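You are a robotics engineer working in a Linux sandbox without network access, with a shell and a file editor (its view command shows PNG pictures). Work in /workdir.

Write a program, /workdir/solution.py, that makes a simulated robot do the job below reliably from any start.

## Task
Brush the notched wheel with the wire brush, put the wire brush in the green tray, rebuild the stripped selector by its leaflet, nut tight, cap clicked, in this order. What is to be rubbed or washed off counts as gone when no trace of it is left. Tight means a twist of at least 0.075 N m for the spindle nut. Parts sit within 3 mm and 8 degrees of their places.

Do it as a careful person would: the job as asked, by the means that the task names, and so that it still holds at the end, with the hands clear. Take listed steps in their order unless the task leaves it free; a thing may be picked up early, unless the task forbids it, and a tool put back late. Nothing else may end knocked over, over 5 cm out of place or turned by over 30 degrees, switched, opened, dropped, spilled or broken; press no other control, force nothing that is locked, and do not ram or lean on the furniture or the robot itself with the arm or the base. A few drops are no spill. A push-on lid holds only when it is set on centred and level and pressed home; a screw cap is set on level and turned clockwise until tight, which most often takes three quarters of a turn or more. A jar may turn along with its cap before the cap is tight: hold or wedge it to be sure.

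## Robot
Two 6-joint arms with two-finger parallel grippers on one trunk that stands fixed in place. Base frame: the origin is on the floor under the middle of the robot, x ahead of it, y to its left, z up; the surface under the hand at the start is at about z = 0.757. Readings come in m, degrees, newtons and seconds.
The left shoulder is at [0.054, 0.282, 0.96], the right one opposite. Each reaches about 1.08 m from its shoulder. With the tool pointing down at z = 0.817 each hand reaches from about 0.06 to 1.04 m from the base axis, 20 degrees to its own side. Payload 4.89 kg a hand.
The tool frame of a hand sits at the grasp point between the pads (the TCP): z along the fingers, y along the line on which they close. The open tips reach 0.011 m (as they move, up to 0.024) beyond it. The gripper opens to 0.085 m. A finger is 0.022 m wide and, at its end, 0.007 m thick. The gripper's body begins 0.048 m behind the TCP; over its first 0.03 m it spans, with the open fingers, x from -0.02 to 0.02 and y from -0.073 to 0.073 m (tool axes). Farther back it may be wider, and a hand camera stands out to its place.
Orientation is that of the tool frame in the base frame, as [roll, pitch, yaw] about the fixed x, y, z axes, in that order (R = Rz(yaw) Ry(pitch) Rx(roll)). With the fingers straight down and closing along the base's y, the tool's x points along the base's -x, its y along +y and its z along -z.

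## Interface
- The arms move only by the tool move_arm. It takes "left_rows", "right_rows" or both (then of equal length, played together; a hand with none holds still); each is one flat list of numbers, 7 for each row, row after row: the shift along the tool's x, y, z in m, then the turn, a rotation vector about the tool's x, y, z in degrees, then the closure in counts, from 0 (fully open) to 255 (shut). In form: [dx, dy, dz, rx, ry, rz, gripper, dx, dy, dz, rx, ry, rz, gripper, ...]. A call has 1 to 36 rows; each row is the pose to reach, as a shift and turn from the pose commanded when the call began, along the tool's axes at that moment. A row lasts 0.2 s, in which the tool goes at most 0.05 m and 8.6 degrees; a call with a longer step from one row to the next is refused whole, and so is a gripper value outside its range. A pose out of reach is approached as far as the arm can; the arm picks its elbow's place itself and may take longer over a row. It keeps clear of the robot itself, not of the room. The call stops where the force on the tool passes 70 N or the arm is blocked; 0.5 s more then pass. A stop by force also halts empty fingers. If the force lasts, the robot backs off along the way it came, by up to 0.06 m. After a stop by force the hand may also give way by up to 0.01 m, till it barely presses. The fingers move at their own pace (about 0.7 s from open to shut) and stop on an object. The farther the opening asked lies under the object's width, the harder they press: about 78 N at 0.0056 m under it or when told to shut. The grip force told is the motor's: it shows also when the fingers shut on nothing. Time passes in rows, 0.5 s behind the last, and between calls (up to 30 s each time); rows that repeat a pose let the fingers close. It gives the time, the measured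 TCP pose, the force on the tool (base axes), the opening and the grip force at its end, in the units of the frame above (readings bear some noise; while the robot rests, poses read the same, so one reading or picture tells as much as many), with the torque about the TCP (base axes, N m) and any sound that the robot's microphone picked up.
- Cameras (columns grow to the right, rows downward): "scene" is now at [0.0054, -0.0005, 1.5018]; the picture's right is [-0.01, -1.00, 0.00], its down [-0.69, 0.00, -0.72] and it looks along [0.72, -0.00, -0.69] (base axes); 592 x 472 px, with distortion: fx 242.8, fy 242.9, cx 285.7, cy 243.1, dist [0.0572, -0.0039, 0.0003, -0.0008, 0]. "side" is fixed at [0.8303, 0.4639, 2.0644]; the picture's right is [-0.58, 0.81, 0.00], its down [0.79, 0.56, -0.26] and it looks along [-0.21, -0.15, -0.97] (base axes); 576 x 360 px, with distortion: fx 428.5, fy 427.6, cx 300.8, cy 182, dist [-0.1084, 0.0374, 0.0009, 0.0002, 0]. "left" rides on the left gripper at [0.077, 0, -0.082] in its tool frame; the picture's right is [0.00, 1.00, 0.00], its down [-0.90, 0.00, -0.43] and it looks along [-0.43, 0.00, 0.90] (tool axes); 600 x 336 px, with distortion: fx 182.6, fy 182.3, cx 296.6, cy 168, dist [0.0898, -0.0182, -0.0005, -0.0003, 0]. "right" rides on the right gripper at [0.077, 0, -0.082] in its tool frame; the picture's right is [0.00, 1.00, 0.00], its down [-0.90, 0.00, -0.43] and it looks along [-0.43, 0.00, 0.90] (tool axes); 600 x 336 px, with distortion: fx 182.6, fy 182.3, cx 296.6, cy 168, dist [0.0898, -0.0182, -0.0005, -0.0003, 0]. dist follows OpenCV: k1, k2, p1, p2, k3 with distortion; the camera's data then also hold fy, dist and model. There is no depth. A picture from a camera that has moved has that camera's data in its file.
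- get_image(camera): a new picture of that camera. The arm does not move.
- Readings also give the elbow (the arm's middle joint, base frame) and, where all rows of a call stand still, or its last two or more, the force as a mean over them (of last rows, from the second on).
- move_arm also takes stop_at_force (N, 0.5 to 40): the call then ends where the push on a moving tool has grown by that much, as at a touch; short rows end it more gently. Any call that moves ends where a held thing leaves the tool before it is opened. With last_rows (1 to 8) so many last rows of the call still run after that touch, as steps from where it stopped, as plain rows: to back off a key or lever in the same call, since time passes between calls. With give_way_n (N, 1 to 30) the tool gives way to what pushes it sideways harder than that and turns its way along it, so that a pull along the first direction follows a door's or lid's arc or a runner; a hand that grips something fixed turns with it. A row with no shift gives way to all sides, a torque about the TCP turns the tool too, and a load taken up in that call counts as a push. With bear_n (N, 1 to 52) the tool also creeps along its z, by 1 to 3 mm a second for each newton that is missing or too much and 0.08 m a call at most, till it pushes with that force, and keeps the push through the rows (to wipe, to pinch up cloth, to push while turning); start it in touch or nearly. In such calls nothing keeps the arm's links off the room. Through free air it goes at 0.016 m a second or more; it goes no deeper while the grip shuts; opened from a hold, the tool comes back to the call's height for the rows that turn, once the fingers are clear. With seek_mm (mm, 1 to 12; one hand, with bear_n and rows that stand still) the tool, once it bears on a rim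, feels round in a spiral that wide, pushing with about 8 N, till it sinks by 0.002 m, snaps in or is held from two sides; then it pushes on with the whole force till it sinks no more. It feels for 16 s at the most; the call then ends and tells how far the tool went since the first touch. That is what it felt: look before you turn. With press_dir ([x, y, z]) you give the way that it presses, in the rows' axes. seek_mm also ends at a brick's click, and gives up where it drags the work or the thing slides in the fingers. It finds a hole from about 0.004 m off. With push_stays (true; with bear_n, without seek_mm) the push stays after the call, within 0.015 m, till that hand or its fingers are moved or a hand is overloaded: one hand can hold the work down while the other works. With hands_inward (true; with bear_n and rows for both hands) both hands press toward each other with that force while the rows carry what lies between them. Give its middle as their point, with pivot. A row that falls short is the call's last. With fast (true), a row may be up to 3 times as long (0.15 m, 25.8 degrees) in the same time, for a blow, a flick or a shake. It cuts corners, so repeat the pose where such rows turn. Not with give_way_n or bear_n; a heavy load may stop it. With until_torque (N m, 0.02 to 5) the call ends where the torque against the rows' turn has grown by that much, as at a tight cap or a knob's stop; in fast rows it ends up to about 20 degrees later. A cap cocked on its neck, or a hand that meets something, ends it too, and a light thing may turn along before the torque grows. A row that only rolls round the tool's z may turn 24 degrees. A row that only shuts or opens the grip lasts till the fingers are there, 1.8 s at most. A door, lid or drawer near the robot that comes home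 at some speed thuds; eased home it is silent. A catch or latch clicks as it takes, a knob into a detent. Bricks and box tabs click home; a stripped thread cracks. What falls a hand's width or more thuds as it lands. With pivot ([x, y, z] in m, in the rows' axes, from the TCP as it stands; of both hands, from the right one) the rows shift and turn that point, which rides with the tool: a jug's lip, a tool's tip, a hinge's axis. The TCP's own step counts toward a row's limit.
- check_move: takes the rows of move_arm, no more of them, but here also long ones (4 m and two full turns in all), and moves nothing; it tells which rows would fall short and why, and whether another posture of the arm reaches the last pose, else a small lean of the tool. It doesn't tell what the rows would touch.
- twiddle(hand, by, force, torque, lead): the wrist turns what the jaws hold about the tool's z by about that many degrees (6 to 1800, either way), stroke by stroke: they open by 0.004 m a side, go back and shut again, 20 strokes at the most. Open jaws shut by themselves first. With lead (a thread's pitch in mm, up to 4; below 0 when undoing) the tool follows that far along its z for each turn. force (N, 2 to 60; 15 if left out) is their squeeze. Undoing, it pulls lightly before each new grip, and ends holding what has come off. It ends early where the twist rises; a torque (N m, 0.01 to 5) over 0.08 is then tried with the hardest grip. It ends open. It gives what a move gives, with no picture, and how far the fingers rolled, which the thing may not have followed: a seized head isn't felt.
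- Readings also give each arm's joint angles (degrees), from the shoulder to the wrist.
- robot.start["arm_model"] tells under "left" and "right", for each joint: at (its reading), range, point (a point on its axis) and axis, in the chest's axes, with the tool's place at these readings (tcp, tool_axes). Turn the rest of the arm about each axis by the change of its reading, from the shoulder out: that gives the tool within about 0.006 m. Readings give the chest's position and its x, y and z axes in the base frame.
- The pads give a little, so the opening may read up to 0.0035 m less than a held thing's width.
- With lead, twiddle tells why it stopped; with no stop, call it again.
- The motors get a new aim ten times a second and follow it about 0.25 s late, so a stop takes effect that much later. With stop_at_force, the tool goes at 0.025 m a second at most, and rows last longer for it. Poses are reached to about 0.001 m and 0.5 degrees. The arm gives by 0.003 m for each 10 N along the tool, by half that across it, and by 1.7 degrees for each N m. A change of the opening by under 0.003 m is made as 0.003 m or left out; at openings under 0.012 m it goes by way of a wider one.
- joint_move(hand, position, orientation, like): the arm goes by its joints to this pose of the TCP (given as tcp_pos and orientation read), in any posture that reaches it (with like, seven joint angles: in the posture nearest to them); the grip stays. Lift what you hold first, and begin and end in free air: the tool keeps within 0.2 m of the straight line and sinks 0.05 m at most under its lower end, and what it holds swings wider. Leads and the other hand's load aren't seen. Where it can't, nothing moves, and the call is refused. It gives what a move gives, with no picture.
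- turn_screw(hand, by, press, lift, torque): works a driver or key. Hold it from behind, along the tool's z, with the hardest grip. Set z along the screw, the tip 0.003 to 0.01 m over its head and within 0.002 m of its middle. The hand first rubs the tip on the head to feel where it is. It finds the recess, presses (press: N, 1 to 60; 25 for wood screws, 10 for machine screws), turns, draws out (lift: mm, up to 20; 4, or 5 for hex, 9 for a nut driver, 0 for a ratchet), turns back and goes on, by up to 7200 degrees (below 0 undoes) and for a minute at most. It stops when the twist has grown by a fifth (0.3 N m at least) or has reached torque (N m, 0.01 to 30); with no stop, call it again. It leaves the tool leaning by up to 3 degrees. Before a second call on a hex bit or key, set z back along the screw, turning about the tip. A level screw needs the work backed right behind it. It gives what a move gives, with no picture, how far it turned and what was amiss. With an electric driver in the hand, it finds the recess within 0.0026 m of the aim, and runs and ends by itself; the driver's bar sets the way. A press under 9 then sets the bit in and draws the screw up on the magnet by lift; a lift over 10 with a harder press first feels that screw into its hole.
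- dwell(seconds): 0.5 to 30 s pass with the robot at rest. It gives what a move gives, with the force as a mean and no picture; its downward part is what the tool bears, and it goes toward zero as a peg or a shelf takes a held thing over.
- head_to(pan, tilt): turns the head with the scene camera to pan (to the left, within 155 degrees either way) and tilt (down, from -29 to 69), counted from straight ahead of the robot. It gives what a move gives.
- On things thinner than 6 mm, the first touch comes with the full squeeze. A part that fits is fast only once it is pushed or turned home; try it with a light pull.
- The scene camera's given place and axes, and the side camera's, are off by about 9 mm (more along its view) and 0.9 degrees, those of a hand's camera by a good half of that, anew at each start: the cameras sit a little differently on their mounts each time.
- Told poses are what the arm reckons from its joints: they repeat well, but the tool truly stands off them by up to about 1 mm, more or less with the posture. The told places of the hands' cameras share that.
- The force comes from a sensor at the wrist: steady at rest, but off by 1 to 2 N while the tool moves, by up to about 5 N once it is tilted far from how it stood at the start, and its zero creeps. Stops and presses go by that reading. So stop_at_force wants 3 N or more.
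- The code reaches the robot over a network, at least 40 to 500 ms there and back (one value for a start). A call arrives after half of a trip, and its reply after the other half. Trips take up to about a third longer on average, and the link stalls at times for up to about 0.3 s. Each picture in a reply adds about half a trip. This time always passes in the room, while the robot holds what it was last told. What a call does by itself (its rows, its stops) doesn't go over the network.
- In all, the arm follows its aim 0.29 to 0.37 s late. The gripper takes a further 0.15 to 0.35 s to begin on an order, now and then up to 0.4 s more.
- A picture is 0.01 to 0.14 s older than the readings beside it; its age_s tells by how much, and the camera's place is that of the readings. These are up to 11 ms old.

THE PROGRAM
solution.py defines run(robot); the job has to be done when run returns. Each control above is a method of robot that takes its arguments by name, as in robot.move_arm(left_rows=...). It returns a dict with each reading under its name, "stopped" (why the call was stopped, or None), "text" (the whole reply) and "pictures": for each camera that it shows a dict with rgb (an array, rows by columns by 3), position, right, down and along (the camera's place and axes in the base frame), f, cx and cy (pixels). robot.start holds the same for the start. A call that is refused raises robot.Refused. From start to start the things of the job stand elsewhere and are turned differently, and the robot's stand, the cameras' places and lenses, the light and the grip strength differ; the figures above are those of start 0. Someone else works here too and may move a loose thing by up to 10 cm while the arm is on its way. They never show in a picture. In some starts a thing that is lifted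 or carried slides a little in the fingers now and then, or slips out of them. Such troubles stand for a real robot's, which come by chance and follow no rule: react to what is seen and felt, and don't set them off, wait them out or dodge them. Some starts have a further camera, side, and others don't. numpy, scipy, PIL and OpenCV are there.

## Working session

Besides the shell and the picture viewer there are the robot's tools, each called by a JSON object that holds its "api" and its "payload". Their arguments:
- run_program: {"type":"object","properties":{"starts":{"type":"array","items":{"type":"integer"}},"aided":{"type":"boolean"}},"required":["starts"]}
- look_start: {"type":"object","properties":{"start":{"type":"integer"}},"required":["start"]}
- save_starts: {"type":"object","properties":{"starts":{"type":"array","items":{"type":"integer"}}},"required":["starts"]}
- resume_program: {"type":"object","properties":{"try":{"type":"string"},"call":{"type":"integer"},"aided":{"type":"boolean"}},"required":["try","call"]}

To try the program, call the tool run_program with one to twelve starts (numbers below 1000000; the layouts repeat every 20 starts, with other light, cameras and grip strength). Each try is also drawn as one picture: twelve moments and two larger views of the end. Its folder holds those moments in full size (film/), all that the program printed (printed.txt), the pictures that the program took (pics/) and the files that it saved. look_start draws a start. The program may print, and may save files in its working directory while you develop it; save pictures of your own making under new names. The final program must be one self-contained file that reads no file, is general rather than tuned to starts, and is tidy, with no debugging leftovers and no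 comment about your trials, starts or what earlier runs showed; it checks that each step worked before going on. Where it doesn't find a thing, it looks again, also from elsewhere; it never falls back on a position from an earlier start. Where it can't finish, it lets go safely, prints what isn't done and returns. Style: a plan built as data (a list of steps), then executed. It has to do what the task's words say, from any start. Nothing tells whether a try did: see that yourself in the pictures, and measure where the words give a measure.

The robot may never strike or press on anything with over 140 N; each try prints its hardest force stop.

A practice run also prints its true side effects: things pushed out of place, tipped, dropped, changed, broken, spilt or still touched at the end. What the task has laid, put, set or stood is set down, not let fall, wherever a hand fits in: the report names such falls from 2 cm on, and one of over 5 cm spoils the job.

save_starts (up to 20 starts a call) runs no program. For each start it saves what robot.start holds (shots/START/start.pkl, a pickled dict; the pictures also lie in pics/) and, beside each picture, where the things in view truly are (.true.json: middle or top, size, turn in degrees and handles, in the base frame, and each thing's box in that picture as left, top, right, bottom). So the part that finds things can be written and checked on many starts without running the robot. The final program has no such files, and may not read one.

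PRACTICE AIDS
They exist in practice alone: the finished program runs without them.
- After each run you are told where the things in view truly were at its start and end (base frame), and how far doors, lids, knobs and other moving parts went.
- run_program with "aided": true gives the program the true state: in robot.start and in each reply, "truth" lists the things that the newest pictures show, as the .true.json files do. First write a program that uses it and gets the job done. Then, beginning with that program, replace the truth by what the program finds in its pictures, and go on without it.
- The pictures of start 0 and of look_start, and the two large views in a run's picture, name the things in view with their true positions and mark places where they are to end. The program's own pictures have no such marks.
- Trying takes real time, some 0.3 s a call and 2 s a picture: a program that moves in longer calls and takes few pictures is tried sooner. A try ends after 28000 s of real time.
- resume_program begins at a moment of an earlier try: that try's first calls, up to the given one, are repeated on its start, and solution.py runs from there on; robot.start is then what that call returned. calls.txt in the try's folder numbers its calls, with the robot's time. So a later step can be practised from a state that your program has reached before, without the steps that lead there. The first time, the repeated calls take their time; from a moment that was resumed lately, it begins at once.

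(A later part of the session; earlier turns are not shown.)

```bash
cd /workdir && cat src/34_search.py src/40_hand.py
```

```text
class Relief:
    """The height of everything on the bench, in cells of 1 mm."""

    CORNER, SHAPE = np.array([150, -1000]), (1100, 1900)

    def __init__(self, floor, bodies=(), clutter=()):
        self.z = np.full(self.SHAPE, floor, np.float32)
        self.layers = {}
        if len(clutter):
            self.add(clutter)
            self.z = cv2.dilate(self.z, np.ones((9, 9)))
        for body in bodies:
            self.add(body.world(body.model.skin))
        self.z = cv2.morphologyEx(self.z, cv2.MORPH_CLOSE, np.ones((3, 3)))

    def cells(self, points):
        return tuple(np.clip(points[..., i] - self.CORNER[i] + 0.5, 0, self.SHAPE[i] - 1).astype(np.int32) for i in (0, 1))

    def add(self, points):
        np.maximum.at(self.z, self.cells(points), points[:, 2].astype(np.float32))

    def height(self, points, margin=0):
        """The height under the points, with every thing widened by margin (or slimmed, below 0)."""
        if margin not in self.layers:
            self.layers[margin] = (cv2.dilate if margin > 0 else cv2.erode)(self.z, np.ones((2 * abs(margin) + 1,) * 2))
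        return self.layers[margin][self.cells(points)]

    def lift(self, points, margin=-1):
        """How far each set of points has to rise to rest on what lies under it."""
        return (self.height(points, margin) - points[..., 2]).max(-1)


def best_views(views, point, radius, count):
    merit = [view.shows(point, radius) ** 2 / length(view.eye - point) for view in views]
    return [views[i] for i in np.argsort(merit)[::-1][:count] if merit[i] > 0.4 * max(merit)]


def uncovered(view, prisms):
    """The pixels that show neither the fingers nor these prisms (given by their vertices)."""
    free = view.free.copy()
    for vertices in prisms:
        if ((vertices - view.eye) @ view.pose[:3, 2]).min() > 20:
            cv2.fillConvexPoly(free, cv2.convexHull(np.round(view.project(vertices)).astype(np.int32)), 0)
    return cv2.erode(free, np.ones((7, 7)))


def disagreement(views, relief, grid, prisms):
    """How much the views differ on the ground at the grid's points: they do where something lies there."""
    details, weights = [], []
    upper = grid[..., 2] > grid[..., 2].min() + 4
    for view in views:
        pixels, rays = view.project(grid), view.eye - grid
        seen = (sample(uncovered(view, prisms), pixels, cv2.INTER_NEAREST) > 0) & (length(rays) < 360)
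        for rise in (1, 3, 6):
            seen &= relief.height(grid + rays * rise / rays[..., 2:]) < grid[..., 2] + rise
        logs, detail = np.log(sample(view.rgb, pixels) + 20), 0
        for level in (upper, ~upper):
            mask = (seen & level).astype(np.float32)[..., None]
            fine, coarse = (blur(logs * mask, sigma) / (blur(mask, sigma)[..., None] + 1e-6) for sigma in (0.9, 6))
            detail += (fine - coarse) * mask
        details.append(detail)
        weights.append(np.float32(seen * (200 / length(rays)) ** 4))
    shares = np.array(weights)[..., None] / (np.sum(weights, 0)[..., None] + 1e-3)
    common = (shares * details).sum(0)
    contrast = cv2.morphologyEx(common, cv2.MORPH_GRADIENT, np.ones((3, 3))).mean(-1)
    return np.sqrt((shares * (details - common) ** 2).sum(0).mean(-1)) - 0.12 * contrast


def find_lumps(views, relief, grid, prisms):
    """Sets of ground points (of a 2 mm grid) on which unknown things lie, the plainest first."""
    grid = np.dstack([grid[..., :2], relief.height(grid)])
    merit = ndimage.median_filter(disagreement(views, relief, grid, prisms), 7)
    lumps = []
    while merit.max() > 0.035 and len(lumps) < 25:
        peak = np.unravel_index(merit.argmax(), merit.shape)
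        labels = ndimage.label((merit > 0.025 + 0.05 * merit[peak]) & (length(grid - grid[peak]) < 80))[0]
        lump = labels == labels[peak]
        lumps.append(grid[lump])
        merit[ndimage.binary_dilation(lump, iterations=3)] = 0
    return [lump for lump in lumps if len(lump) > 10]


def find_ridges(cloud, bench, span):
    """Poses of long, narrow and low things in a cloud of points, the plainest first."""
    step, centre, reach = 3.0, np.array([750, 0, bench]), 600
    cloud = cloud[length(cloud - centre) < reach - step] - centre
    heights = np.zeros((int(2 * reach / step),) * 2, np.float32)
    np.maximum.at(heights, tuple(((cloud[:, 1::-1] + reach) / step + 0.5).astype(int).T), cloud[:, 2])
    ridges = []
    for yaw in range(0, 180, 3):
        grid = level_grid(turn(Z, yaw), (-reach, reach), (-reach, reach), 0, step)
        turned = sample(heights, (grid[..., :2] + reach) / step, cv2.INTER_NEAREST)
        low, tall, taken = (cv2.blur(cells.astype(np.float32), (int(span / step), 5))
                            for cells in ((turned > 9) & (turned < 42), turned >= 42, turned > 12))
        fit = low - tall - sum(np.roll(taken, rows, 0) for rows in (-11, -7, 7, 11))
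        cell = np.unravel_index(fit.argmax(), fit.shape)
        ridges.append((fit[cell], shift(*centre + grid[cell]) @ turn(Z, yaw)))
    return [pose for fit, pose in sorted(ridges, key=lambda entry: -entry[0]) if fit > 0.08]


def guess_poses(part, scale, spot, views, relief):
    """Bodies of this part, with their heads within 4.5 mm of the spot, whose edges match the views best."""
    lies = part.lies[:, :3, :3]
    feelers = ((part.feelers - part.head) * scale @ lies.transpose(0, 2, 1)).astype(np.float32)
    squares = (spot + corners((-3, 0, 3), (-3, 0, 3), [0])).astype(np.float32)
    lifts = relief.lift(squares[:, None, None] + feelers)
    centres = lifts + (lies @ (part.mass_centre - part.head))[:, 2] * scale
    square, lie = np.nonzero(centres < centres.min(1, keepdims=True) + 0.3 * part.radius + 2)
    heads = ((squares[square] + lifts[square, lie, None] * Z)[:, None] + corners((-0.75, 0.75), (-0.75, 0.75), [0])).reshape(-1, 3)
    lie = np.repeat(lie, 4)
    directions, all_points, all_tangents = part.aspects
    fit = np.zeros(len(lie))
    for view in views:
        aspect = (unit(view.eye - spot) @ lies @ directions.T).argmax(1)
        turned = lies.transpose(0, 2, 1).astype(np.float32)
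        flatten = (view.project(spot + np.eye(3) * 0.5) - view.project(spot - np.eye(3) * 0.5)).astype(np.float32)
        offsets = (all_points[aspect] - part.head.astype(np.float32)) @ turned * np.float32(scale)
        nearness = 1 / (1 + offsets @ np.float32(view.pose[:3, 2] / ((spot - view.eye) @ view.pose[:3, 2])))
        along = unit(all_tangents[aspect] @ (turned @ flatten))
        phase = -(along[..., 0] - 1j * along[..., 1]) ** 2
        pixels = (offsets @ flatten * nearness[..., None])[lie] + np.float32(view.project(heads) + 0.5)[:, None]
        index = pixels[..., 1].astype(np.int32) * view.free.shape[1] + pixels[..., 0].astype(np.int32)
        fit += (view.soft_edges.take(index, mode="clip") * phase[lie]).real.mean(1) / len(views)
        keep = np.argsort(-fit)[:len(fit) // 4 + 300]
        fit, heads, lie = fit[keep], heads[keep], lie[keep]
    bodies = []
    while len(bodies) < 4 and fit.max() > 0:
        best = fit.argmax()
        bodies.append(Body(part, shift(*heads[best]) @ part.lies[lie[best]] @ shift(*-part.head * scale), scale))
        bodies[-1].score = fit[best] * colour_share(bodies[-1], views)
        fit[(np.einsum("nij,ij->n", lies, lies[lie[best]]) > 2.6)[lie]] = 0
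    return bodies


def colour_share(body, views):
    inside = body.world(body.model.skin[::len(body.model.skin) // 150])
    shares = [body.model.colour(sample(view.tint, view.project(inside))).mean() for view in views]
    return np.clip(0.2 + np.mean(shares) / 0.7, 0, 1)


def rate(body, views, blockers=()):
    """How well the body's edges show in the views: 0 for not at all, 1 for all of them plainly."""
    total, weights = 0, 5.0
    for view in views:
        _, pixels, normals, outline, _ = body.edges(view, blockers)
        if len(pixels):
            offsets, trust = find_edges(view, pixels, normals, 1.5)
            field = view.edge_field.view(np.float32).reshape(*view.free.shape, 2)
            along = unit(sample(field, pixels + normals * offsets[:, None])) @ [1, 1j] * (normals @ [1, -1j]) ** 2
            weight = np.where(outline, 1, 0.6)
            total += weight @ (trust * np.exp(-0.5 * (offsets / 0.6) ** 2) * along.real.clip(0) ** 4)
            weights += weight.sum()
    return total / weights


def settle(guess, views, relief, blockers=()):
    """The guess fitted to the views, and scored by its edges, its colour and its support."""
    body = refine(guess, views, np.diag([3, 3, 1, 5, 5, 10, 0]), (2.5, 2, 2, 1.5, 1.5), blockers)
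    afloat = max(abs(relief.lift(body.world(body.model.skin[::20]))) - 1.5, 0)
    body.score = rate(body, views, blockers) * colour_share(body, views) / (1 + (afloat / 4) ** 2)
    return body


def search(parts, scale, ground, views, relief):
    """The bodies of these parts that fit best with their heads over these ground points, best first."""
    spots = np.unique(np.round(ground[:, :2] / 9), axis=0) * 9
    spots = np.c_[spots, relief.height(spots) + 8]
    guesses = [ranked(guess for spot in spots for guess in guess_poses(part, scale, spot, views, relief)) for part in parts]
    guesses = [guess for some in guesses for guess in some[:10 if some and some[0].model.radius > 18 else 4]]
    best = max((guess.likeness for guess in guesses), default=0)
    return ranked(settle(guess, views, relief) for guess in guesses if guess.likeness > 0.55 * best)


def search_along(part, scale, line, views, relief):
    """The bodies of a long part that fit best along the x axis of a pose, best first."""
    bodies = []
    for way, offset in itertools.product((0, 180), range(-90, 91, 30)):
        body = refine(Body(part, line @ shift(offset) @ turn(Z, way), scale), views, np.diag([5, 5, 0, 0, 0, 3, 0]), (6, 4, 3, 2))
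        body = max((body.at(body.frame(slide)) for slide in range(-15, 16, 3)), key=lambda b: rate(b, views))
        bodies.append(settle(body, views, relief))
    return ranked(bodies)


def ranked(bodies):
    return sorted(bodies, key=lambda body: -body.likeness)


def levelled(body, views, relief):
    """The body set flat on the ground, if the views show it nearly so."""
    axes = np.r_[body.pose[:3, :3].T, -body.pose[:3, :3].T]
    up = axes[axes[:, 2].argmax()]
    if angle(up, Z) > max(4.5, 90 / body.model.radius):
        return body
    flat = body.at(shift(*body.middle) @ turn(unit(np.cross(up, Z)), angle(up, Z)) @ shift(*-body.middle) @ body.pose)
    lift = relief.lift(flat.world(flat.model.skin)) + 0.5 * flat.model.cell
    if abs(lift) > 2.5:
        return body
    return body.at(refine(flat.at(raised(flat.pose, lift)), views, LEVEL, (2, 1.5, 1.5)).pose)

# ---------------------------------------------------------------- hands

DOWN = np.diag([-1.0, 1.0, -1.0, 1.0])
UPPER_ARM, FOREARM, WRIST_OFFSET, WRIST_LINK, TOOL_LENGTH = 425, 392, 133, 100, 242


class Trouble(Exception):
    """A step did not work out."""


def pointing(place, yaw=0.0, lean=0.0):
    """A tool pose with the fingers down; lean swings them away from the hand's camera."""
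    return shift(*place) @ turn(Z, yaw) @ turn(Y, -lean) @ DOWN


def camera_at(place, yaw=0.0, lean=0.0):
    """The tool pose that brings the hand's camera to this place."""
    return pointing(place, yaw, lean) @ shift(*-MOUNT[:3, 3])


def swing_and_twist(pose):
    """Split a tool orientation into a lean (rotation vector) and a yaw of the upright tool."""
    axis = np.cross(-Z, pose[:3, 2])
    swing = unit(axis) * angle(-Z, pose[:3, 2])
    return swing, heading((turn(-swing) @ pose @ DOWN)[:3, 0])


def box_points(xs, ys, zs, step):
    points = corners(*[np.linspace(a, b, int((b - a) / step) + 2) for a, b in (xs, ys, zs)])
    return points[((points == points[0]) | (points == points[-1])).any(1)]


def tube_points(start, end, radius):
    across = np.linalg.svd([end - start])[2][1:]
    return (np.linspace(start, end, 6)[:, None] + disc(radius, sides=10) @ across).reshape(-1, 3)


@cache
def finger_points(gap):
    half, tip = gap / 2, tip_reach(gap)
    finger = np.r_[box_points((-11, 11), (half, half + 7.3), (tip - 24, tip), 3.0),
                   box_points((-7, 7), (half + 10, half + 13.5), (tip - 40, tip - 6), 4.0)]
    return np.r_[finger, finger * [1, -1, 1]]


@cache
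def palm_points(gap):
    half, tip = gap / 2, tip_reach(gap)
    return np.r_[box_points((-20, 20), (-half - 35, half + 35), (-78, tip - 40), 12.0),
                 box_points((40, 100), (-24, 24), (-115, -70), 12.0)]


class Hand:
    """One arm. load is the thing that it holds, as a body in the tool's frame."""

    def __init__(self, robot, name):
        self.robot, self.name = robot, name
        self.fix = np.eye(4)
        self.opening, self.load = FULL_GAP, None
        self.read(robot.start)
        self.aim = self.pose
        self.base = (np.array(robot.start["arm_model"][name]["point"][0]) + robot.start["chest position"]) * 1000
        self.side = np.sign(self.base[1])

    def read(self, reply):
        self.reply = reply
        self.pose = shift(*np.array(reply[self.name + "_tcp_pos"]) * 1000)
        self.pose[:3, :3] = Rotation.from_euler("xyz", reply[self.name + "_orientation"], degrees=True).as_matrix()
        self.gap = reply[self.name + "_finger_gap"] * 1000
        self.squeeze = reply[self.name + "_finger_force"]
        self.force = np.array(reply[self.name + "_wrist_force"], float)
        self.torque = np.array(reply[self.name + "_torque"], float)
        return reply

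    def bearing(self, wrist):
        """The heading of the arm's plane when its wrist is at this place."""
        out = (wrist - self.base)[:2]
        return heading(out) + self.side * np.degrees(np.arcsin(min(1, WRIST_OFFSET / length(out))))

    def yaw(self, pose):
        """The tool's yaw, counted through the middle of the wrist's range."""
        middle = self.bearing(apply(pose, -TOOL_LENGTH * Z))
        return middle + wrap(swing_and_twist(pose)[1] - middle)

    def joints(self, pose):
        """The places of the joints from the wrist to the elbow, or None if the pose is out of reach."""
        wrist = apply(pose, -TOOL_LENGTH * Z)
        ahead, normal = turn(Z, self.bearing(wrist))[:3, :2].T
        link = unit(np.cross(pose[:3, 2], normal))
        knuckle = wrist - WRIST_LINK * link
        end = knuckle + self.side * WRIST_OFFSET * normal
        span = length(end - self.base)
        near_trunk = length(knuckle[:2]) < 260 or (end - self.base) @ ahead < 150
        if span > UPPER_ARM + FOREARM - 7 or near_trunk or angle(link, -pose[:3, 0]) > 168 or abs(pose[:3, 2] @ normal) > 0.9:
            return None
        along = (span ** 2 + UPPER_ARM ** 2 - FOREARM ** 2) / (2 * span)
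        line = (end - self.base) / span
        return wrist, knuckle, end, self.base + along * line + np.sqrt(UPPER_ARM ** 2 - along ** 2) * np.cross(line, normal)

    def reaches(self, *poses):
        return all(self.joints(pose) is not None for pose in poses)

    def within_reach(self, pose):
        """The pose, shifted toward the middle of the arm's range as far as needed."""
        way = (self.base + [480, 0, 0] - pose[:3, 3]) * [1, 1, 0]
        shifted = (shift(*way * share) @ pose for share in np.linspace(0, 1, 50))
        return next((other for other in shifted if self.reaches(other)), pose)

    def clearance(self, pose, gap, relief, margin):
        """The least height of hand and arm over the relief; the fingers keep margin to the sides, the rest more."""
        joints = self.joints(pose)
        if joints is None:
            return -np.inf
        wrist, knuckle, end, elbow = joints
        arm = np.r_[tube_points(apply(pose, -78 * Z), wrist, 45), tube_points(wrist, knuckle, 55),
                    tube_points(1.4 * knuckle - 0.4 * end, 1.4 * end - 0.4 * knuckle, 50), tube_points(end, (end + elbow) / 2, 50)]
        return -max(relief.lift(apply(pose, finger_points(round(gap))), margin),
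                    relief.lift(apply(pose, palm_points(round(gap))), margin + 4) + 2, relief.lift(arm, 20) + 15)

    def is_clear(self, pose, relief, gap):
        """Whether hand, arm and load have room to spare at this pose."""
        if self.load and relief.lift(apply(pose, self.load.world(self.load.model.feelers)), 12) > -8:
            return False
        return self.clearance(pose, gap, relief, 12) > 8

    def strain(self, pose):
        """A cost for the tool's lean, the wrist's turn and the arm's stretch."""
        wrist = apply(pose, -TOOL_LENGTH * Z)
        return angle(pose[:3, 2], -Z) / 4 + abs(self.yaw(pose) - self.bearing(wrist)) / 15 + length(wrist - self.base) / 40

    @property
    def held(self):
        return self.load.at(self.pose @ self.load.pose)

    def holding(self, pose):
        """The tool pose that brings the load to this pose."""
        return pose @ inv(self.load.pose)

    def path(self, start, goal, step, spin):
        (swing_a, _), (swing_b, _) = swing_and_twist(start), swing_and_twist(goal)
        yaw_a, yaw_b = self.yaw(start), self.yaw(goal)
        turning = np.hypot(length(swing_b - swing_a), yaw_b - yaw_a)
        count = int(max(length(goal[:3, 3] - start[:3, 3]) / step, turning / spin)) + 1
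        return [shift(*start[:3, 3] * (1 - t) + goal[:3, 3] * t) @ turn(swing_a * (1 - t) + swing_b * t)
                @ turn(Z, yaw_a * (1 - t) + yaw_b * t) @ DOWN for t in np.arange(1, count + 1) / count]

    def play(self, poses, **options):
        """Send tool poses as rows; the reply's "stopped" tells whether they were cut short."""
        for first in range(0, len(poses), 36):
            batch = poses[first:first + 36]
            counts = float(np.clip(255 * (1 - self.opening / FULL_GAP), 0, 255))
            steps = [inv(self.aim) @ pose for pose in batch]
            rows = [float(v) for s in steps for v in (*s[:3, 3] / 1000, *rotvec(s), counts)]
            reply = self.read(self.robot.move_arm(**{self.name + "_rows": rows}, **options))
            miss = inv(batch[-1]) @ self.pose
            steady = not reply["stopped"] and length(miss[:3, 3]) < 1.5 and length(steps[-1][:3, 3]) < 80
            self.aim = batch[-1] @ nudge(0.35 * np.r_[miss[:3, 3], rotvec(miss)]) if steady else self.pose
            if reply["stopped"]:
                break
        return reply

    def move(self, *goals, step=40.0, spin=7.0, opening=None, **options):
        if opening is not None:
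            self.opening = opening
        poses = []
        for start, goal in zip((self.aim, *goals), goals):
            poses += self.path(start, goal, step, spin)
        while poses:
            turned = [length(rotvec(inv(self.aim) @ pose)) > 160 for pose in poses[:36]]
            count = turned.index(True) if any(turned) else 36
            reply = self.play(poses[:count], **options)
            poses = [] if reply["stopped"] else poses[count:]
        return reply

    def go(self, *goals, **options):
        """Move through free air, and make sure that the hand got there with its load."""
        stopped = self.move(*goals, **options)["stopped"]
        self.check_load()
        if stopped or length((self.pose - goals[-1])[:3, 3]) > 6:
            raise Trouble(f"the {self.name} hand was held up")

    def touch(self, goal, force=4, step=1.0):
        """Creep toward the goal; tells whether something was touched on the way."""
        stopped = self.move(goal, step=step, spin=1.0, stop_at_force=force)["stopped"]
        self.check_load()
        return bool(stopped)

    def bear(self, force, rows=3, **options):
        """Press on the spot."""
        reply = self.play([self.aim] * rows, bear_n=force, **options)
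        self.check_load()
        return reply

    @property
    def lost_load(self):
        return bool(self.load) and (self.gap < 3 or "left the tool" in (self.reply["stopped"] or ""))

    def check_load(self):
        if self.lost_load:
            raise Trouble(f"the {self.load.model.name} slipped from the fingers")

    def grip(self, opening):
        self.opening = opening
        return self.play([self.aim])

    def twiddle(self, **options):
        reply = self.read(self.robot.twiddle(hand=self.name, **options))
        self.aim, self.opening = self.pose, self.gap
        return reply

    def look(self):
        picture = self.robot.get_image(camera=self.name)["pictures"][self.name]
        return View(picture, self)
```

```bash
cd /workdir && cat src/50_shop.py src/55_survey.py src/60_handle.py
```

```text
# ---------------------------------------------------------------- moving about the bench

BENCH_GUESS = 757.0
PARTS_AREA = (-390, 400), (-250, 130)
NEAR_AREA = (-170, 170), (-170, 170)
WIDE_AREA = (-400, 600), (-300, 320)
# Camera places (in the frame of the board), with the tool's yaw and lean.
HIGH_VIEWS = ([((-250, y, 440), 0, 0) for y in (-230, -140, -50, 40)]
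              + [((x, y, 430), 0, 0) for x, y in zip(range(-140, 600, 100), itertools.cycle((-60, -190)))])
LOW_VIEWS = ([((x, -195, 175), 0, 0) for x in range(-275, 400, 110)]
             + [((x, y, 260), 0, 0) for x, y in ((520, -150), (480, 0))]
             + [((x, 110, 260), 0, 20) for x in range(420, 100, -90)]
             + [((x, -40, 215), 0, 0) for x in range(330, -300, -120)])
NEAR_VIEWS = [((x, y, 200), 0, 0) for x, y in ((-100, -140), (0, -140), (100, -140), (100, 0), (0, 0), (-100, 0))]
GRAIN_VIEWS = [((0, 0, 150), 0, -22), ((0, -90, 160), 0, 35), ((-60, 0, 145), -85, 15), ((0, -20, 250), 0, 0),
               ((60, 0, 145), 85, 15), ((0, 20, 150), 60, -22)]
# Camera offsets from a thing, as shares of the camera's height over it, with the tool's lean.
CLOSE_VIEWS = [((-0.45, 0.75), 20), ((-1.0, 0), 25), ((-0.45, -0.75), 20), ((-0.1, 0), 0)]


class Workshop:
    """The two hands and what is known of the bench.

    loose: the bodies that lie about; fitted: those on the selector, in the housing's frame.
    """

    def __init__(self, robot):
        self.robot = robot
        self.left, self.right = self.hands = Hand(robot, "left"), Hand(robot, "right")
        self.bench, self.scale = BENCH_GUESS, 0.96
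        self.housing = self.tray = None
        self.clutter = np.zeros((0, 3))
        self.loose, self.fitted = [], []

    @property
    def board(self):
        return Body(BOARD, self.housing.pose, self.scale)

    @property
    def selector(self):
        return [self.housing] + [body.at(self.housing.pose @ body.pose) for body in self.fitted]

    @property
    def front(self):
        """A frame on the bench in front of the board, midway between the arms, with x to the back."""
        line = self.housing.world([(x, -235, 0) for x in range(-300, 301, 10)])
        x, y, _ = line[np.abs(line[:, 1]).argmin()]
        return shift(x, y, self.bench) @ turn(Z, heading(self.housing.pose[:3, 1]))

    def bodies(self, without=None):
        fixed = [self.board, *self.selector] if self.housing else []
        return [body for body in (*fixed, self.tray, *self.loose) if body is not None and body is not without]

    def relief(self, without=None, floor=0.0):
        return Relief(self.bench + floor, self.bodies(without), self.clutter)

    def ground(self):
        return Relief(self.bench, [body for body in (self.board, *self.selector, self.tray) if body])

    def nearer_hand(self, point):
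        """The hand to look at this point with: an empty one, and the nearer of two."""
        return min(self.hands, key=lambda hand: (bool(hand.load), length(hand.base - point)))

    def other(self, hand):
        return self.right if hand is self.left else self.left

    def park(self, hand):
        rest = pointing((470, 520 * hand.side, self.bench + 390))
        if length((hand.aim - rest)[:3, 3]) > 20 and not hand.load:
            self.travel(hand, rest, alone=False)

    def travel(self, hand, goal, opening=None, alone=True):
        """Bring a hand to a pose in free air, over whatever is in the way; the other hand makes room."""
        if alone:
            self.park(self.other(hand))
        relief = self.relief(floor=15)
        gaps = {hand.gap, hand.gap if opening is None else opening}

        def is_clear(pose):
            return all(hand.is_clear(hand.within_reach(pose), relief, gap) for gap in gaps)

        start, end = hand.aim, goal
        level = min(start[2, 3], end[2, 3])
        while level < self.bench + 420 and not all(map(is_clear, [start] + hand.path(start, end, 20, 7))):
            level += 25
            start, end = (hand.within_reach(raised(pose, max(0, level - pose[2, 3]))) for pose in (hand.aim, goal))
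        if start[2, 3] > hand.aim[2, 3]:
            hand.go(start)
        hand.go(end, goal, opening=opening)

    def look_from(self, hand, pose):
        self.travel(hand, pose, None if hand.load else FULL_GAP)
        view = hand.look()
        if hand.load:
            view.free = uncovered(view, hand.held.hulls)
        return view

    def viewpoint(self, hand, place, yaw, lean, relief):
        """The tool pose with the camera as near to this place as reach and room allow."""
        for rise in range(0, 300, 10):
            pose = hand.within_reach(camera_at(place + rise * Z, yaw, lean))
            if hand.is_clear(raised(pose, -1), relief, hand.gap if hand.load else FULL_GAP):
                break
        return pose

    def sweep(self, frame, stations, hand=None):
        """Pictures from stations in a frame whose y points to the back, each by the nearer hand."""
        relief = self.relief(floor=25)
        stations = [(apply(frame, place), yaw + heading(frame[:3, 1]), lean) for place, yaw, lean in stations]
        return [self.look_from(h, self.viewpoint(h, *station, relief))
                for h in sorted(self.hands, key=lambda h: abs(h.aim[1, 3]))
                for station in stations if h is (hand or self.nearer_hand(station[0]))]

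    def inspect(self, point, radius, hand=None, floor=20.0, facing=None):
        """Close pictures of a thing from several sides."""
        hand = hand or self.nearer_hand(point)
        relief, ground = self.relief(floor=floor), self.relief()
        height = 75 + radius
        facing = hand.bearing(point) if facing is None else facing

        def poses(yaw):
            frame = shift(*point) @ turn(Z, yaw)
            return [self.viewpoint(hand, apply(frame, np.r_[offset, 1] * height), yaw, lean, relief) for offset, lean in CLOSE_VIEWS]

        def cost(yaw):
            eyes = [apply(pose, MOUNT[:3, 3]) for pose in poses(yaw)]
            hidden = sum(ground.lift(np.linspace(eye, point, 60)[:45]) > 0 for eye in eyes)
            spread = sum(angle(a - point, b - point) for a, b in itertools.combinations(eyes, 2))
            return length(eyes - point).sum() + 150 * hidden - spread + 0.4 * abs(yaw - facing)

        yaw = min(hand.bearing(point) + np.arange(-135, 136, 45), key=cost)
        return [self.look_from(hand, pose) for pose in poses(yaw)]


# ---------------------------------------------------------------- looking round

def sight_board(shop):
    """Find the parts board roughly, turning the head if it does not show at once."""
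    robot = shop.robot
    views = [View(picture) for name, picture in robot.start["pictures"].items() if name != "side"]
    for pan, tilt in ((0, 50), (25, 45), (-25, 45), (0, 35)):
        pose = find_board(views, shop.bench + 9)
        if pose is not None:
            shop.housing = Body(HOUSING, pose, shop.scale)
            return
        for hand in shop.hands:
            hand.go(raised(hand.aim, shop.bench + 390 - hand.aim[2, 3]))
            shop.park(hand)
        robot.head_to(pan=pan, tilt=tilt)
        views.append(View(robot.get_image(camera="scene")["pictures"]["scene"]))
    raise Trouble("the parts board is not in sight")


def measure_board(shop, views):
    board = refine(shop.board, views, np.diag([10, 10, 0, 0, 0, 3, 3]), (14, 12, 9, 6, 4, 3, 2, 2))
    shop.scale = board.scale
    shop.housing = Body(HOUSING, raised(board.pose, shop.bench - board.foot), board.scale)


def calibrate_hand(shop, hand):
    for aside in (0, 100, -100):
        frame = shop.front @ turn(Z, -90) @ shift(aside - 40 * hand.side, 0, 9)
        found = calibrate(shop.sweep(frame, GRAIN_VIEWS, hand), frame[:3, 3] - 9 * Z)
        if found:
            hand.fix = found[0]
            return found[1]
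    raise Trouble(f"the {hand.name} camera cannot be calibrated")


def sight_tray(shop, views):
    fit, pose = match_rectangles(views, (700, -100, shop.bench + 6), 750, range(-180, 0, 3),
                                 [(is_green, (-144, 144), (-38, 38), 1.0)])
    if fit > 0.85:
        tray = Body(TRAY, raised(pose, -6), shop.scale)
        shop.tray = refine(tray, best_views(views, tray.middle, 100, 5), np.diag([8, 8, 0, 0, 0, 3, 0]), (8, 6, 4, 3, 2, 2))
    return fit > 0.85


def map_bench(shop):
    """Find the board and the tray, map the clutter round them and calibrate the hand cameras."""
    sight_board(shop)
    for hand in shop.hands:
        hand.go(hand.within_reach(raised(hand.aim, shop.bench + 390 - hand.aim[2, 3])))
    views = shop.sweep(shop.housing.pose, HIGH_VIEWS)
    measure_board(shop, views)
    shop.clutter = np.vstack([clutter_points([v for v in views if v.hand is hand], shop.bench + 60) for hand in shop.hands])
    shop.bench = np.mean([calibrate_hand(shop, hand) for hand in sorted(shop.hands, key=lambda h: abs(h.aim[1, 3]))])
    for view in views:
        view.correct(view.hand.fix)
    shop.housing = shop.housing.at(raised(shop.housing.pose, shop.bench - shop.board.foot))
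    measure_board(shop, views)
    if not sight_tray(shop, views):
        raise Trouble("the green tray is not in sight")


def take_stock(shop):
    """Find the brush and the selector's parts."""
    views = shop.sweep(shop.housing.pose, LOW_VIEWS)
    measure_board(shop, views)
    shop.housing = refine(shop.housing, best_views(views, shop.housing.middle, 70, 6), LEVEL)
    sight_tray(shop, views)
    shop.loose = [Body(SPINDLE, shop.housing.frame(*SPINDLE_STAND), shop.scale)]
    cloud = clutter_points(views, shop.bench)
    clutter = np.vstack([shop.clutter, cloud[cloud[:, 2] > shop.bench + 15]])
    x, y, z = shop.housing.local(clutter).T
    shop.clutter = clutter[(np.abs(x - 10) > 350) | (y > 100) | (z > 120)]
    explain_clutter(shop, shop.tray)
    spot_brush(shop, views, cloud)
    spot_parts(shop, views, level_grid(shop.housing.pose, *PARTS_AREA, 0, 2))


def explain_clutter(shop, body):
    """Take a recognised thing out of the clutter."""
    outside = np.abs(body.local(shop.clutter) - body.model.middle) - (body.model.high - body.model.middle)
    shop.clutter = shop.clutter[outside.max(1) > 14]


def missing_parts(shop):
    missing = list(KIT)
    for body in (*shop.loose, *shop.fitted, shop.left.load, shop.right.load):
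        if body and body.model in missing:
            missing.remove(body.model)
    return missing


def spot_brush(shop, views, cloud):
    """Look closely at the ridges in the cloud until one proves to be the brush."""
    ground, lines = shop.ground(), []
    for line in find_ridges(cloud[cloud[:, 2] > ground.height(cloud, 4) + 6], shop.bench, 220 * shop.scale):
        if all(length((line - other)[:3, 3]) > 60 for other in lines):
            lines.append(line)
    guesses = [search_along(BRUSH, shop.scale, line, best_views(views, line[:3, 3], 100, 3), ground)[0] for line in lines[:4]]
    for guess in ranked(guesses)[:2]:
        brush = search_along(BRUSH, shop.scale, guess.pose, shop.inspect(guess.middle, 100), ground)[0]
        if brush.likeness > 1:
            shop.loose.append(brush)
            return explain_clutter(shop, brush)


def spot_parts(shop, views, grid):
    """Look closely at whatever lies on the grid until no part is missing."""
    ground = shop.ground()
    hulls = [hull for body in shop.bodies() for hull in body.hulls][1:]

    def is_unknown(lump):
        return np.mean(known.height(lump, 8) > ground.height(lump, 8) + 2) < 0.6

    known = shop.relief()
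    lumps = list(filter(is_unknown, find_lumps(views, ground, grid, hulls)))
    count = len(missing_parts(shop))
    for lump in sorted(lumps[:count], key=lambda lump: lump[0, 1]) + lumps[count:count + 8]:
        if missing_parts(shop) and is_unknown(lump):
            middle = lump.mean(0)
            close = shop.inspect(middle + 6 * Z, 0.7 * length(lump - middle).max(), floor=40)
            parts = [part for part in dict.fromkeys(KIT) if len(lump) > 4 * (part.radius - 15)]
            for body in search(parts, shop.scale, lump, close, ground)[:1]:
                is_new = all(length(body.middle - other.middle) > 8 for other in shop.loose)
                if body.likeness > 1 and is_new and body.model in missing_parts(shop):
                    shop.loose.append(levelled(body, close, ground))
                    known = shop.relief()


def confirm(shop, body):
    """A fresh fit of a body that is believed to lie there, or None."""
    part, ground = body.model, shop.ground()
    views = shop.inspect((body.middle + body.world(part.head)) / 2, min(part.radius, 100))
    found = [settle(body, views, ground)]
    if found[0].likeness < 1.1 or found[0].score < 0.8 * body.score or not body.score:
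        around = level_grid(shift(*body.middle), *[(-part.radius - 12, part.radius + 12)] * 2, 0, 6).reshape(-1, 3)
        found += (search_along(part, shop.scale, body.pose, views, ground) if part is BRUSH
                  else search([part], shop.scale, around, views, ground))
    others = Relief(shop.bench, [other for other in shop.loose if other is not body])
    best = ranked(b for b in found if b is found[0] or others.height(b.middle) < b.middle[2])[0]
    return levelled(best, views, ground) if best.likeness > 1 else None


def locate(shop, part):
    """Where a loose part lies now; if it is not where it was, search round that place and then all over."""
    place = shop.housing.pose
    for extent in ("near", "board", "wide", None):
        for body in [body for body in shop.loose if body.model is part][::-1]:
            fresh = confirm(shop, body)
            shop.loose.remove(body)
            if fresh:
                shop.loose.append(fresh)
                return fresh
            place = shop.housing.frame(*shop.housing.local(body.middle)[:2])
        if extent is None:
            raise Trouble(f"the {part.name} is not to be found")
        frame, stations, area = {"near": (place, NEAR_VIEWS, NEAR_AREA), "board": (shop.housing.pose, LOW_VIEWS, PARTS_AREA),
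                                 "wide": (shop.housing.frame(-40, -50, 20), LOW_VIEWS, WIDE_AREA)}[extent]
        views = shop.sweep(frame, stations)
        if part is BRUSH:
            spot_brush(shop, views, clutter_points(views, shop.bench))
        else:
            spot_parts(shop, views, level_grid(frame, *area, 0, 2))


# ---------------------------------------------------------------- taking and setting down

STAND_OFF = 25.0
Hold = namedtuple("Hold", "cost hand body grip opening")


def ways_to_hold(body, grips, hands, relief, seat=None):
    """The holds that have room at the body (and reach its seat, if one is given), the best first."""
    holds = []
    for twin, grip in itertools.product([body.at(body.pose @ scaled(t, body.scale)) for t in body.model.twins], grips):
        tool, width = grip.tool(twin), grip.width * body.scale
        if angle(tool[:3, 2], -Z) > 62:
            continue
        way_in = [tool @ shift(0, 0, -back) for back in (0, 8, STAND_OFF)]
        later = [] if seat is None else [raised(grip.tool(twin.at(seat)), height) for height in (0, 70)]
        for hand in hands:
            if not hand.reaches(*way_in, raised(tool, STAND_OFF), *later) or hand.clearance(tool, width, relief, 0) < 0.2:
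                continue
            for room, margin, cost in ((4, 3, 0), (3, 1, 8), (1.5, 1, 20)):
                if all(hand.clearance(pose, width + 2 * room, relief, margin) > 0.2 for pose in way_in):
                    cost += grip.cost + sum(hand.strain(pose) for pose in [tool] + later[:1])
                    holds.append(Hold(cost, hand, twin, grip, width + 2 * room))
                    break
    return sorted(holds, key=lambda hold: hold.cost)


def free_places(shop, body, relief):
    """The body, turned as it is, on free spots of the bench in front of the board."""
    for aside, back in itertools.product((0, 70, -70, 140, -140, 210), (0, -35)):
        spot = apply(shop.front, (back, aside, 0))
        placed = body.at(shift(*spot - [*body.middle[:2], body.foot]) @ body.pose)
        points = placed.world(body.model.feelers)
        if relief.height(points, 30).max() < shop.bench + 1 and apply(inv(shop.front), points)[:, 0].min() > -80:
            yield placed


def plan_move(shop, body, grips, hands, seat):
    """A hold and a place on the bench that bring the body nearer to being taken with one of the grips."""
    part, relief = body.model, shop.relief(without=body)
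    holds = ways_to_hold(body, part.carries, [hand for hand in shop.hands if not hand.load], relief)
    plans = []
    for rest, spin in itertools.product(part.rests, spins(30)):
        placed = next(free_places(shop, body.at(shop.front @ spin @ rest), relief), None)
        turns_left = round(angle(rest[:3, 2], Z) / 90)
        then = placed and ([] if turns_left else ways_to_hold(placed, grips, hands, relief, seat))
        if not placed or not (turns_left or then):
            continue
        for hold in holds:
            tool = hold.grip.tool(placed)
            if angle(tool[:3, 2], -Z) > 62:
                continue
            drop = max(0.0, 0.5 - hold.hand.clearance(tool, hold.opening, relief, 1))
            if drop < 9:
                cost = hold.cost + hold.hand.strain(tool) + 4 * drop + (200 * turns_left or then[0].cost)
                plans.append((cost, hold, placed.pose))
    if not plans:
        raise Trouble(f"no hand can get at the {part.name}")
    return min(plans, key=lambda plan: plan[0])[1:]


def pick(shop, body, hold):
    hand, tool, name = hold.hand, hold.grip.tool(hold.body), body.model.name
    ready = tool @ shift(0, 0, -STAND_OFF)
    shop.travel(hand, ready, hold.opening)
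    view = hand.look()
    seen = refine(body, [view], np.diag([3, 3, 0, 0, 0, 0, 0]), (2.5, 2, 1.5))
    if length(seen.middle - body.middle) > 2.5 or rate(seen, [view]) < 0.4 * body.score:
        raise Trouble(f"the {name} has been moved")
    hand.touch(tool, force=6, step=4)
    if length((hand.pose - tool)[:3, 3]) > 2:
        hand.go(ready, step=8)
        raise Trouble(f"the fingers met something at the {name}")
    hand.grip(0)
    if abs(hand.gap - hold.grip.width * body.scale) > 2:
        hand.grip(hold.opening)
        hand.go(ready, step=8)
        raise Trouble(f"the fingers missed the {name}")
    held = inv(tool) @ hold.body.pose
    held[:3, 3] += (inv(hand.pose) @ tool)[:3, 3] * [1, 0, 1]
    hand.load = hold.body.at(held)
    shop.loose.remove(body)
    hand.go(raised(hand.aim, STAND_OFF), step=5)


def let_go(hand):
    """Open the fingers a little and draw them back; gives the body where it was left."""
    body, hand.load = hand.held, None
    hand.grip(hand.gap + 7)
    hand.go(hand.aim @ shift(0, 0, -STAND_OFF), step=6)
    return body


def set_down(shop, hand, pose):
    """Lower the load to this pose until it bears, and leave it there."""
    tool = hand.holding(pose)
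    shop.travel(hand, raised(tool, 16))
    hand.touch(raised(tool, -4), step=1.5)
    body = let_go(hand)
    shop.loose.append(Body(body.model, pose, body.scale))


def make_ready(shop, part, grips, hands, seat=None):
    """Find a part, and move or turn it over until one of these hands can take it with one of these grips."""
    for _ in range(5):
        body = locate(shop, part)
        holds = ways_to_hold(body, grips, hands, shop.relief(without=body), seat)
        if holds:
            return body, holds[0]
        hold, place = plan_move(shop, body, grips, hands, seat)
        pick(shop, body, hold)
        set_down(shop, hold.hand, place)
    raise Trouble(f"the {part.name} does not come to lie right")


def fetch(shop, part, grips, hands, seat=None):
    """Take a part; gives the hand that holds it."""
    body, hold = make_ready(shop, part, grips, hands, seat)
    pick(shop, body, hold)
    return hold.hand


def empty_hand(shop, hand):
    """After trouble: note where a lost load fell, or set a held one down on the bench."""
    if hand.lost_load:
        body = let_go(hand)
        shop.loose.append(Body(body.model, raised(body.pose, shop.ground().lift(body.world(body.model.feelers))), body.scale))
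    elif hand.load:
        relief, body = shop.relief(), hand.held
        poses = [placed.pose for rest, spin in itertools.product(body.model.rests, spins(30))
                 for placed in itertools.islice(free_places(shop, body.at(shop.front @ spin @ rest), relief), 1)
                 if hand.clearance(hand.holding(placed.pose), hand.gap + 7, relief, 1) > -9]
        if not poses:
            raise Trouble(f"there is no room for the {body.model.name}")
        set_down(shop, hand, min(poses, key=lambda pose: hand.strain(hand.holding(pose))))
```

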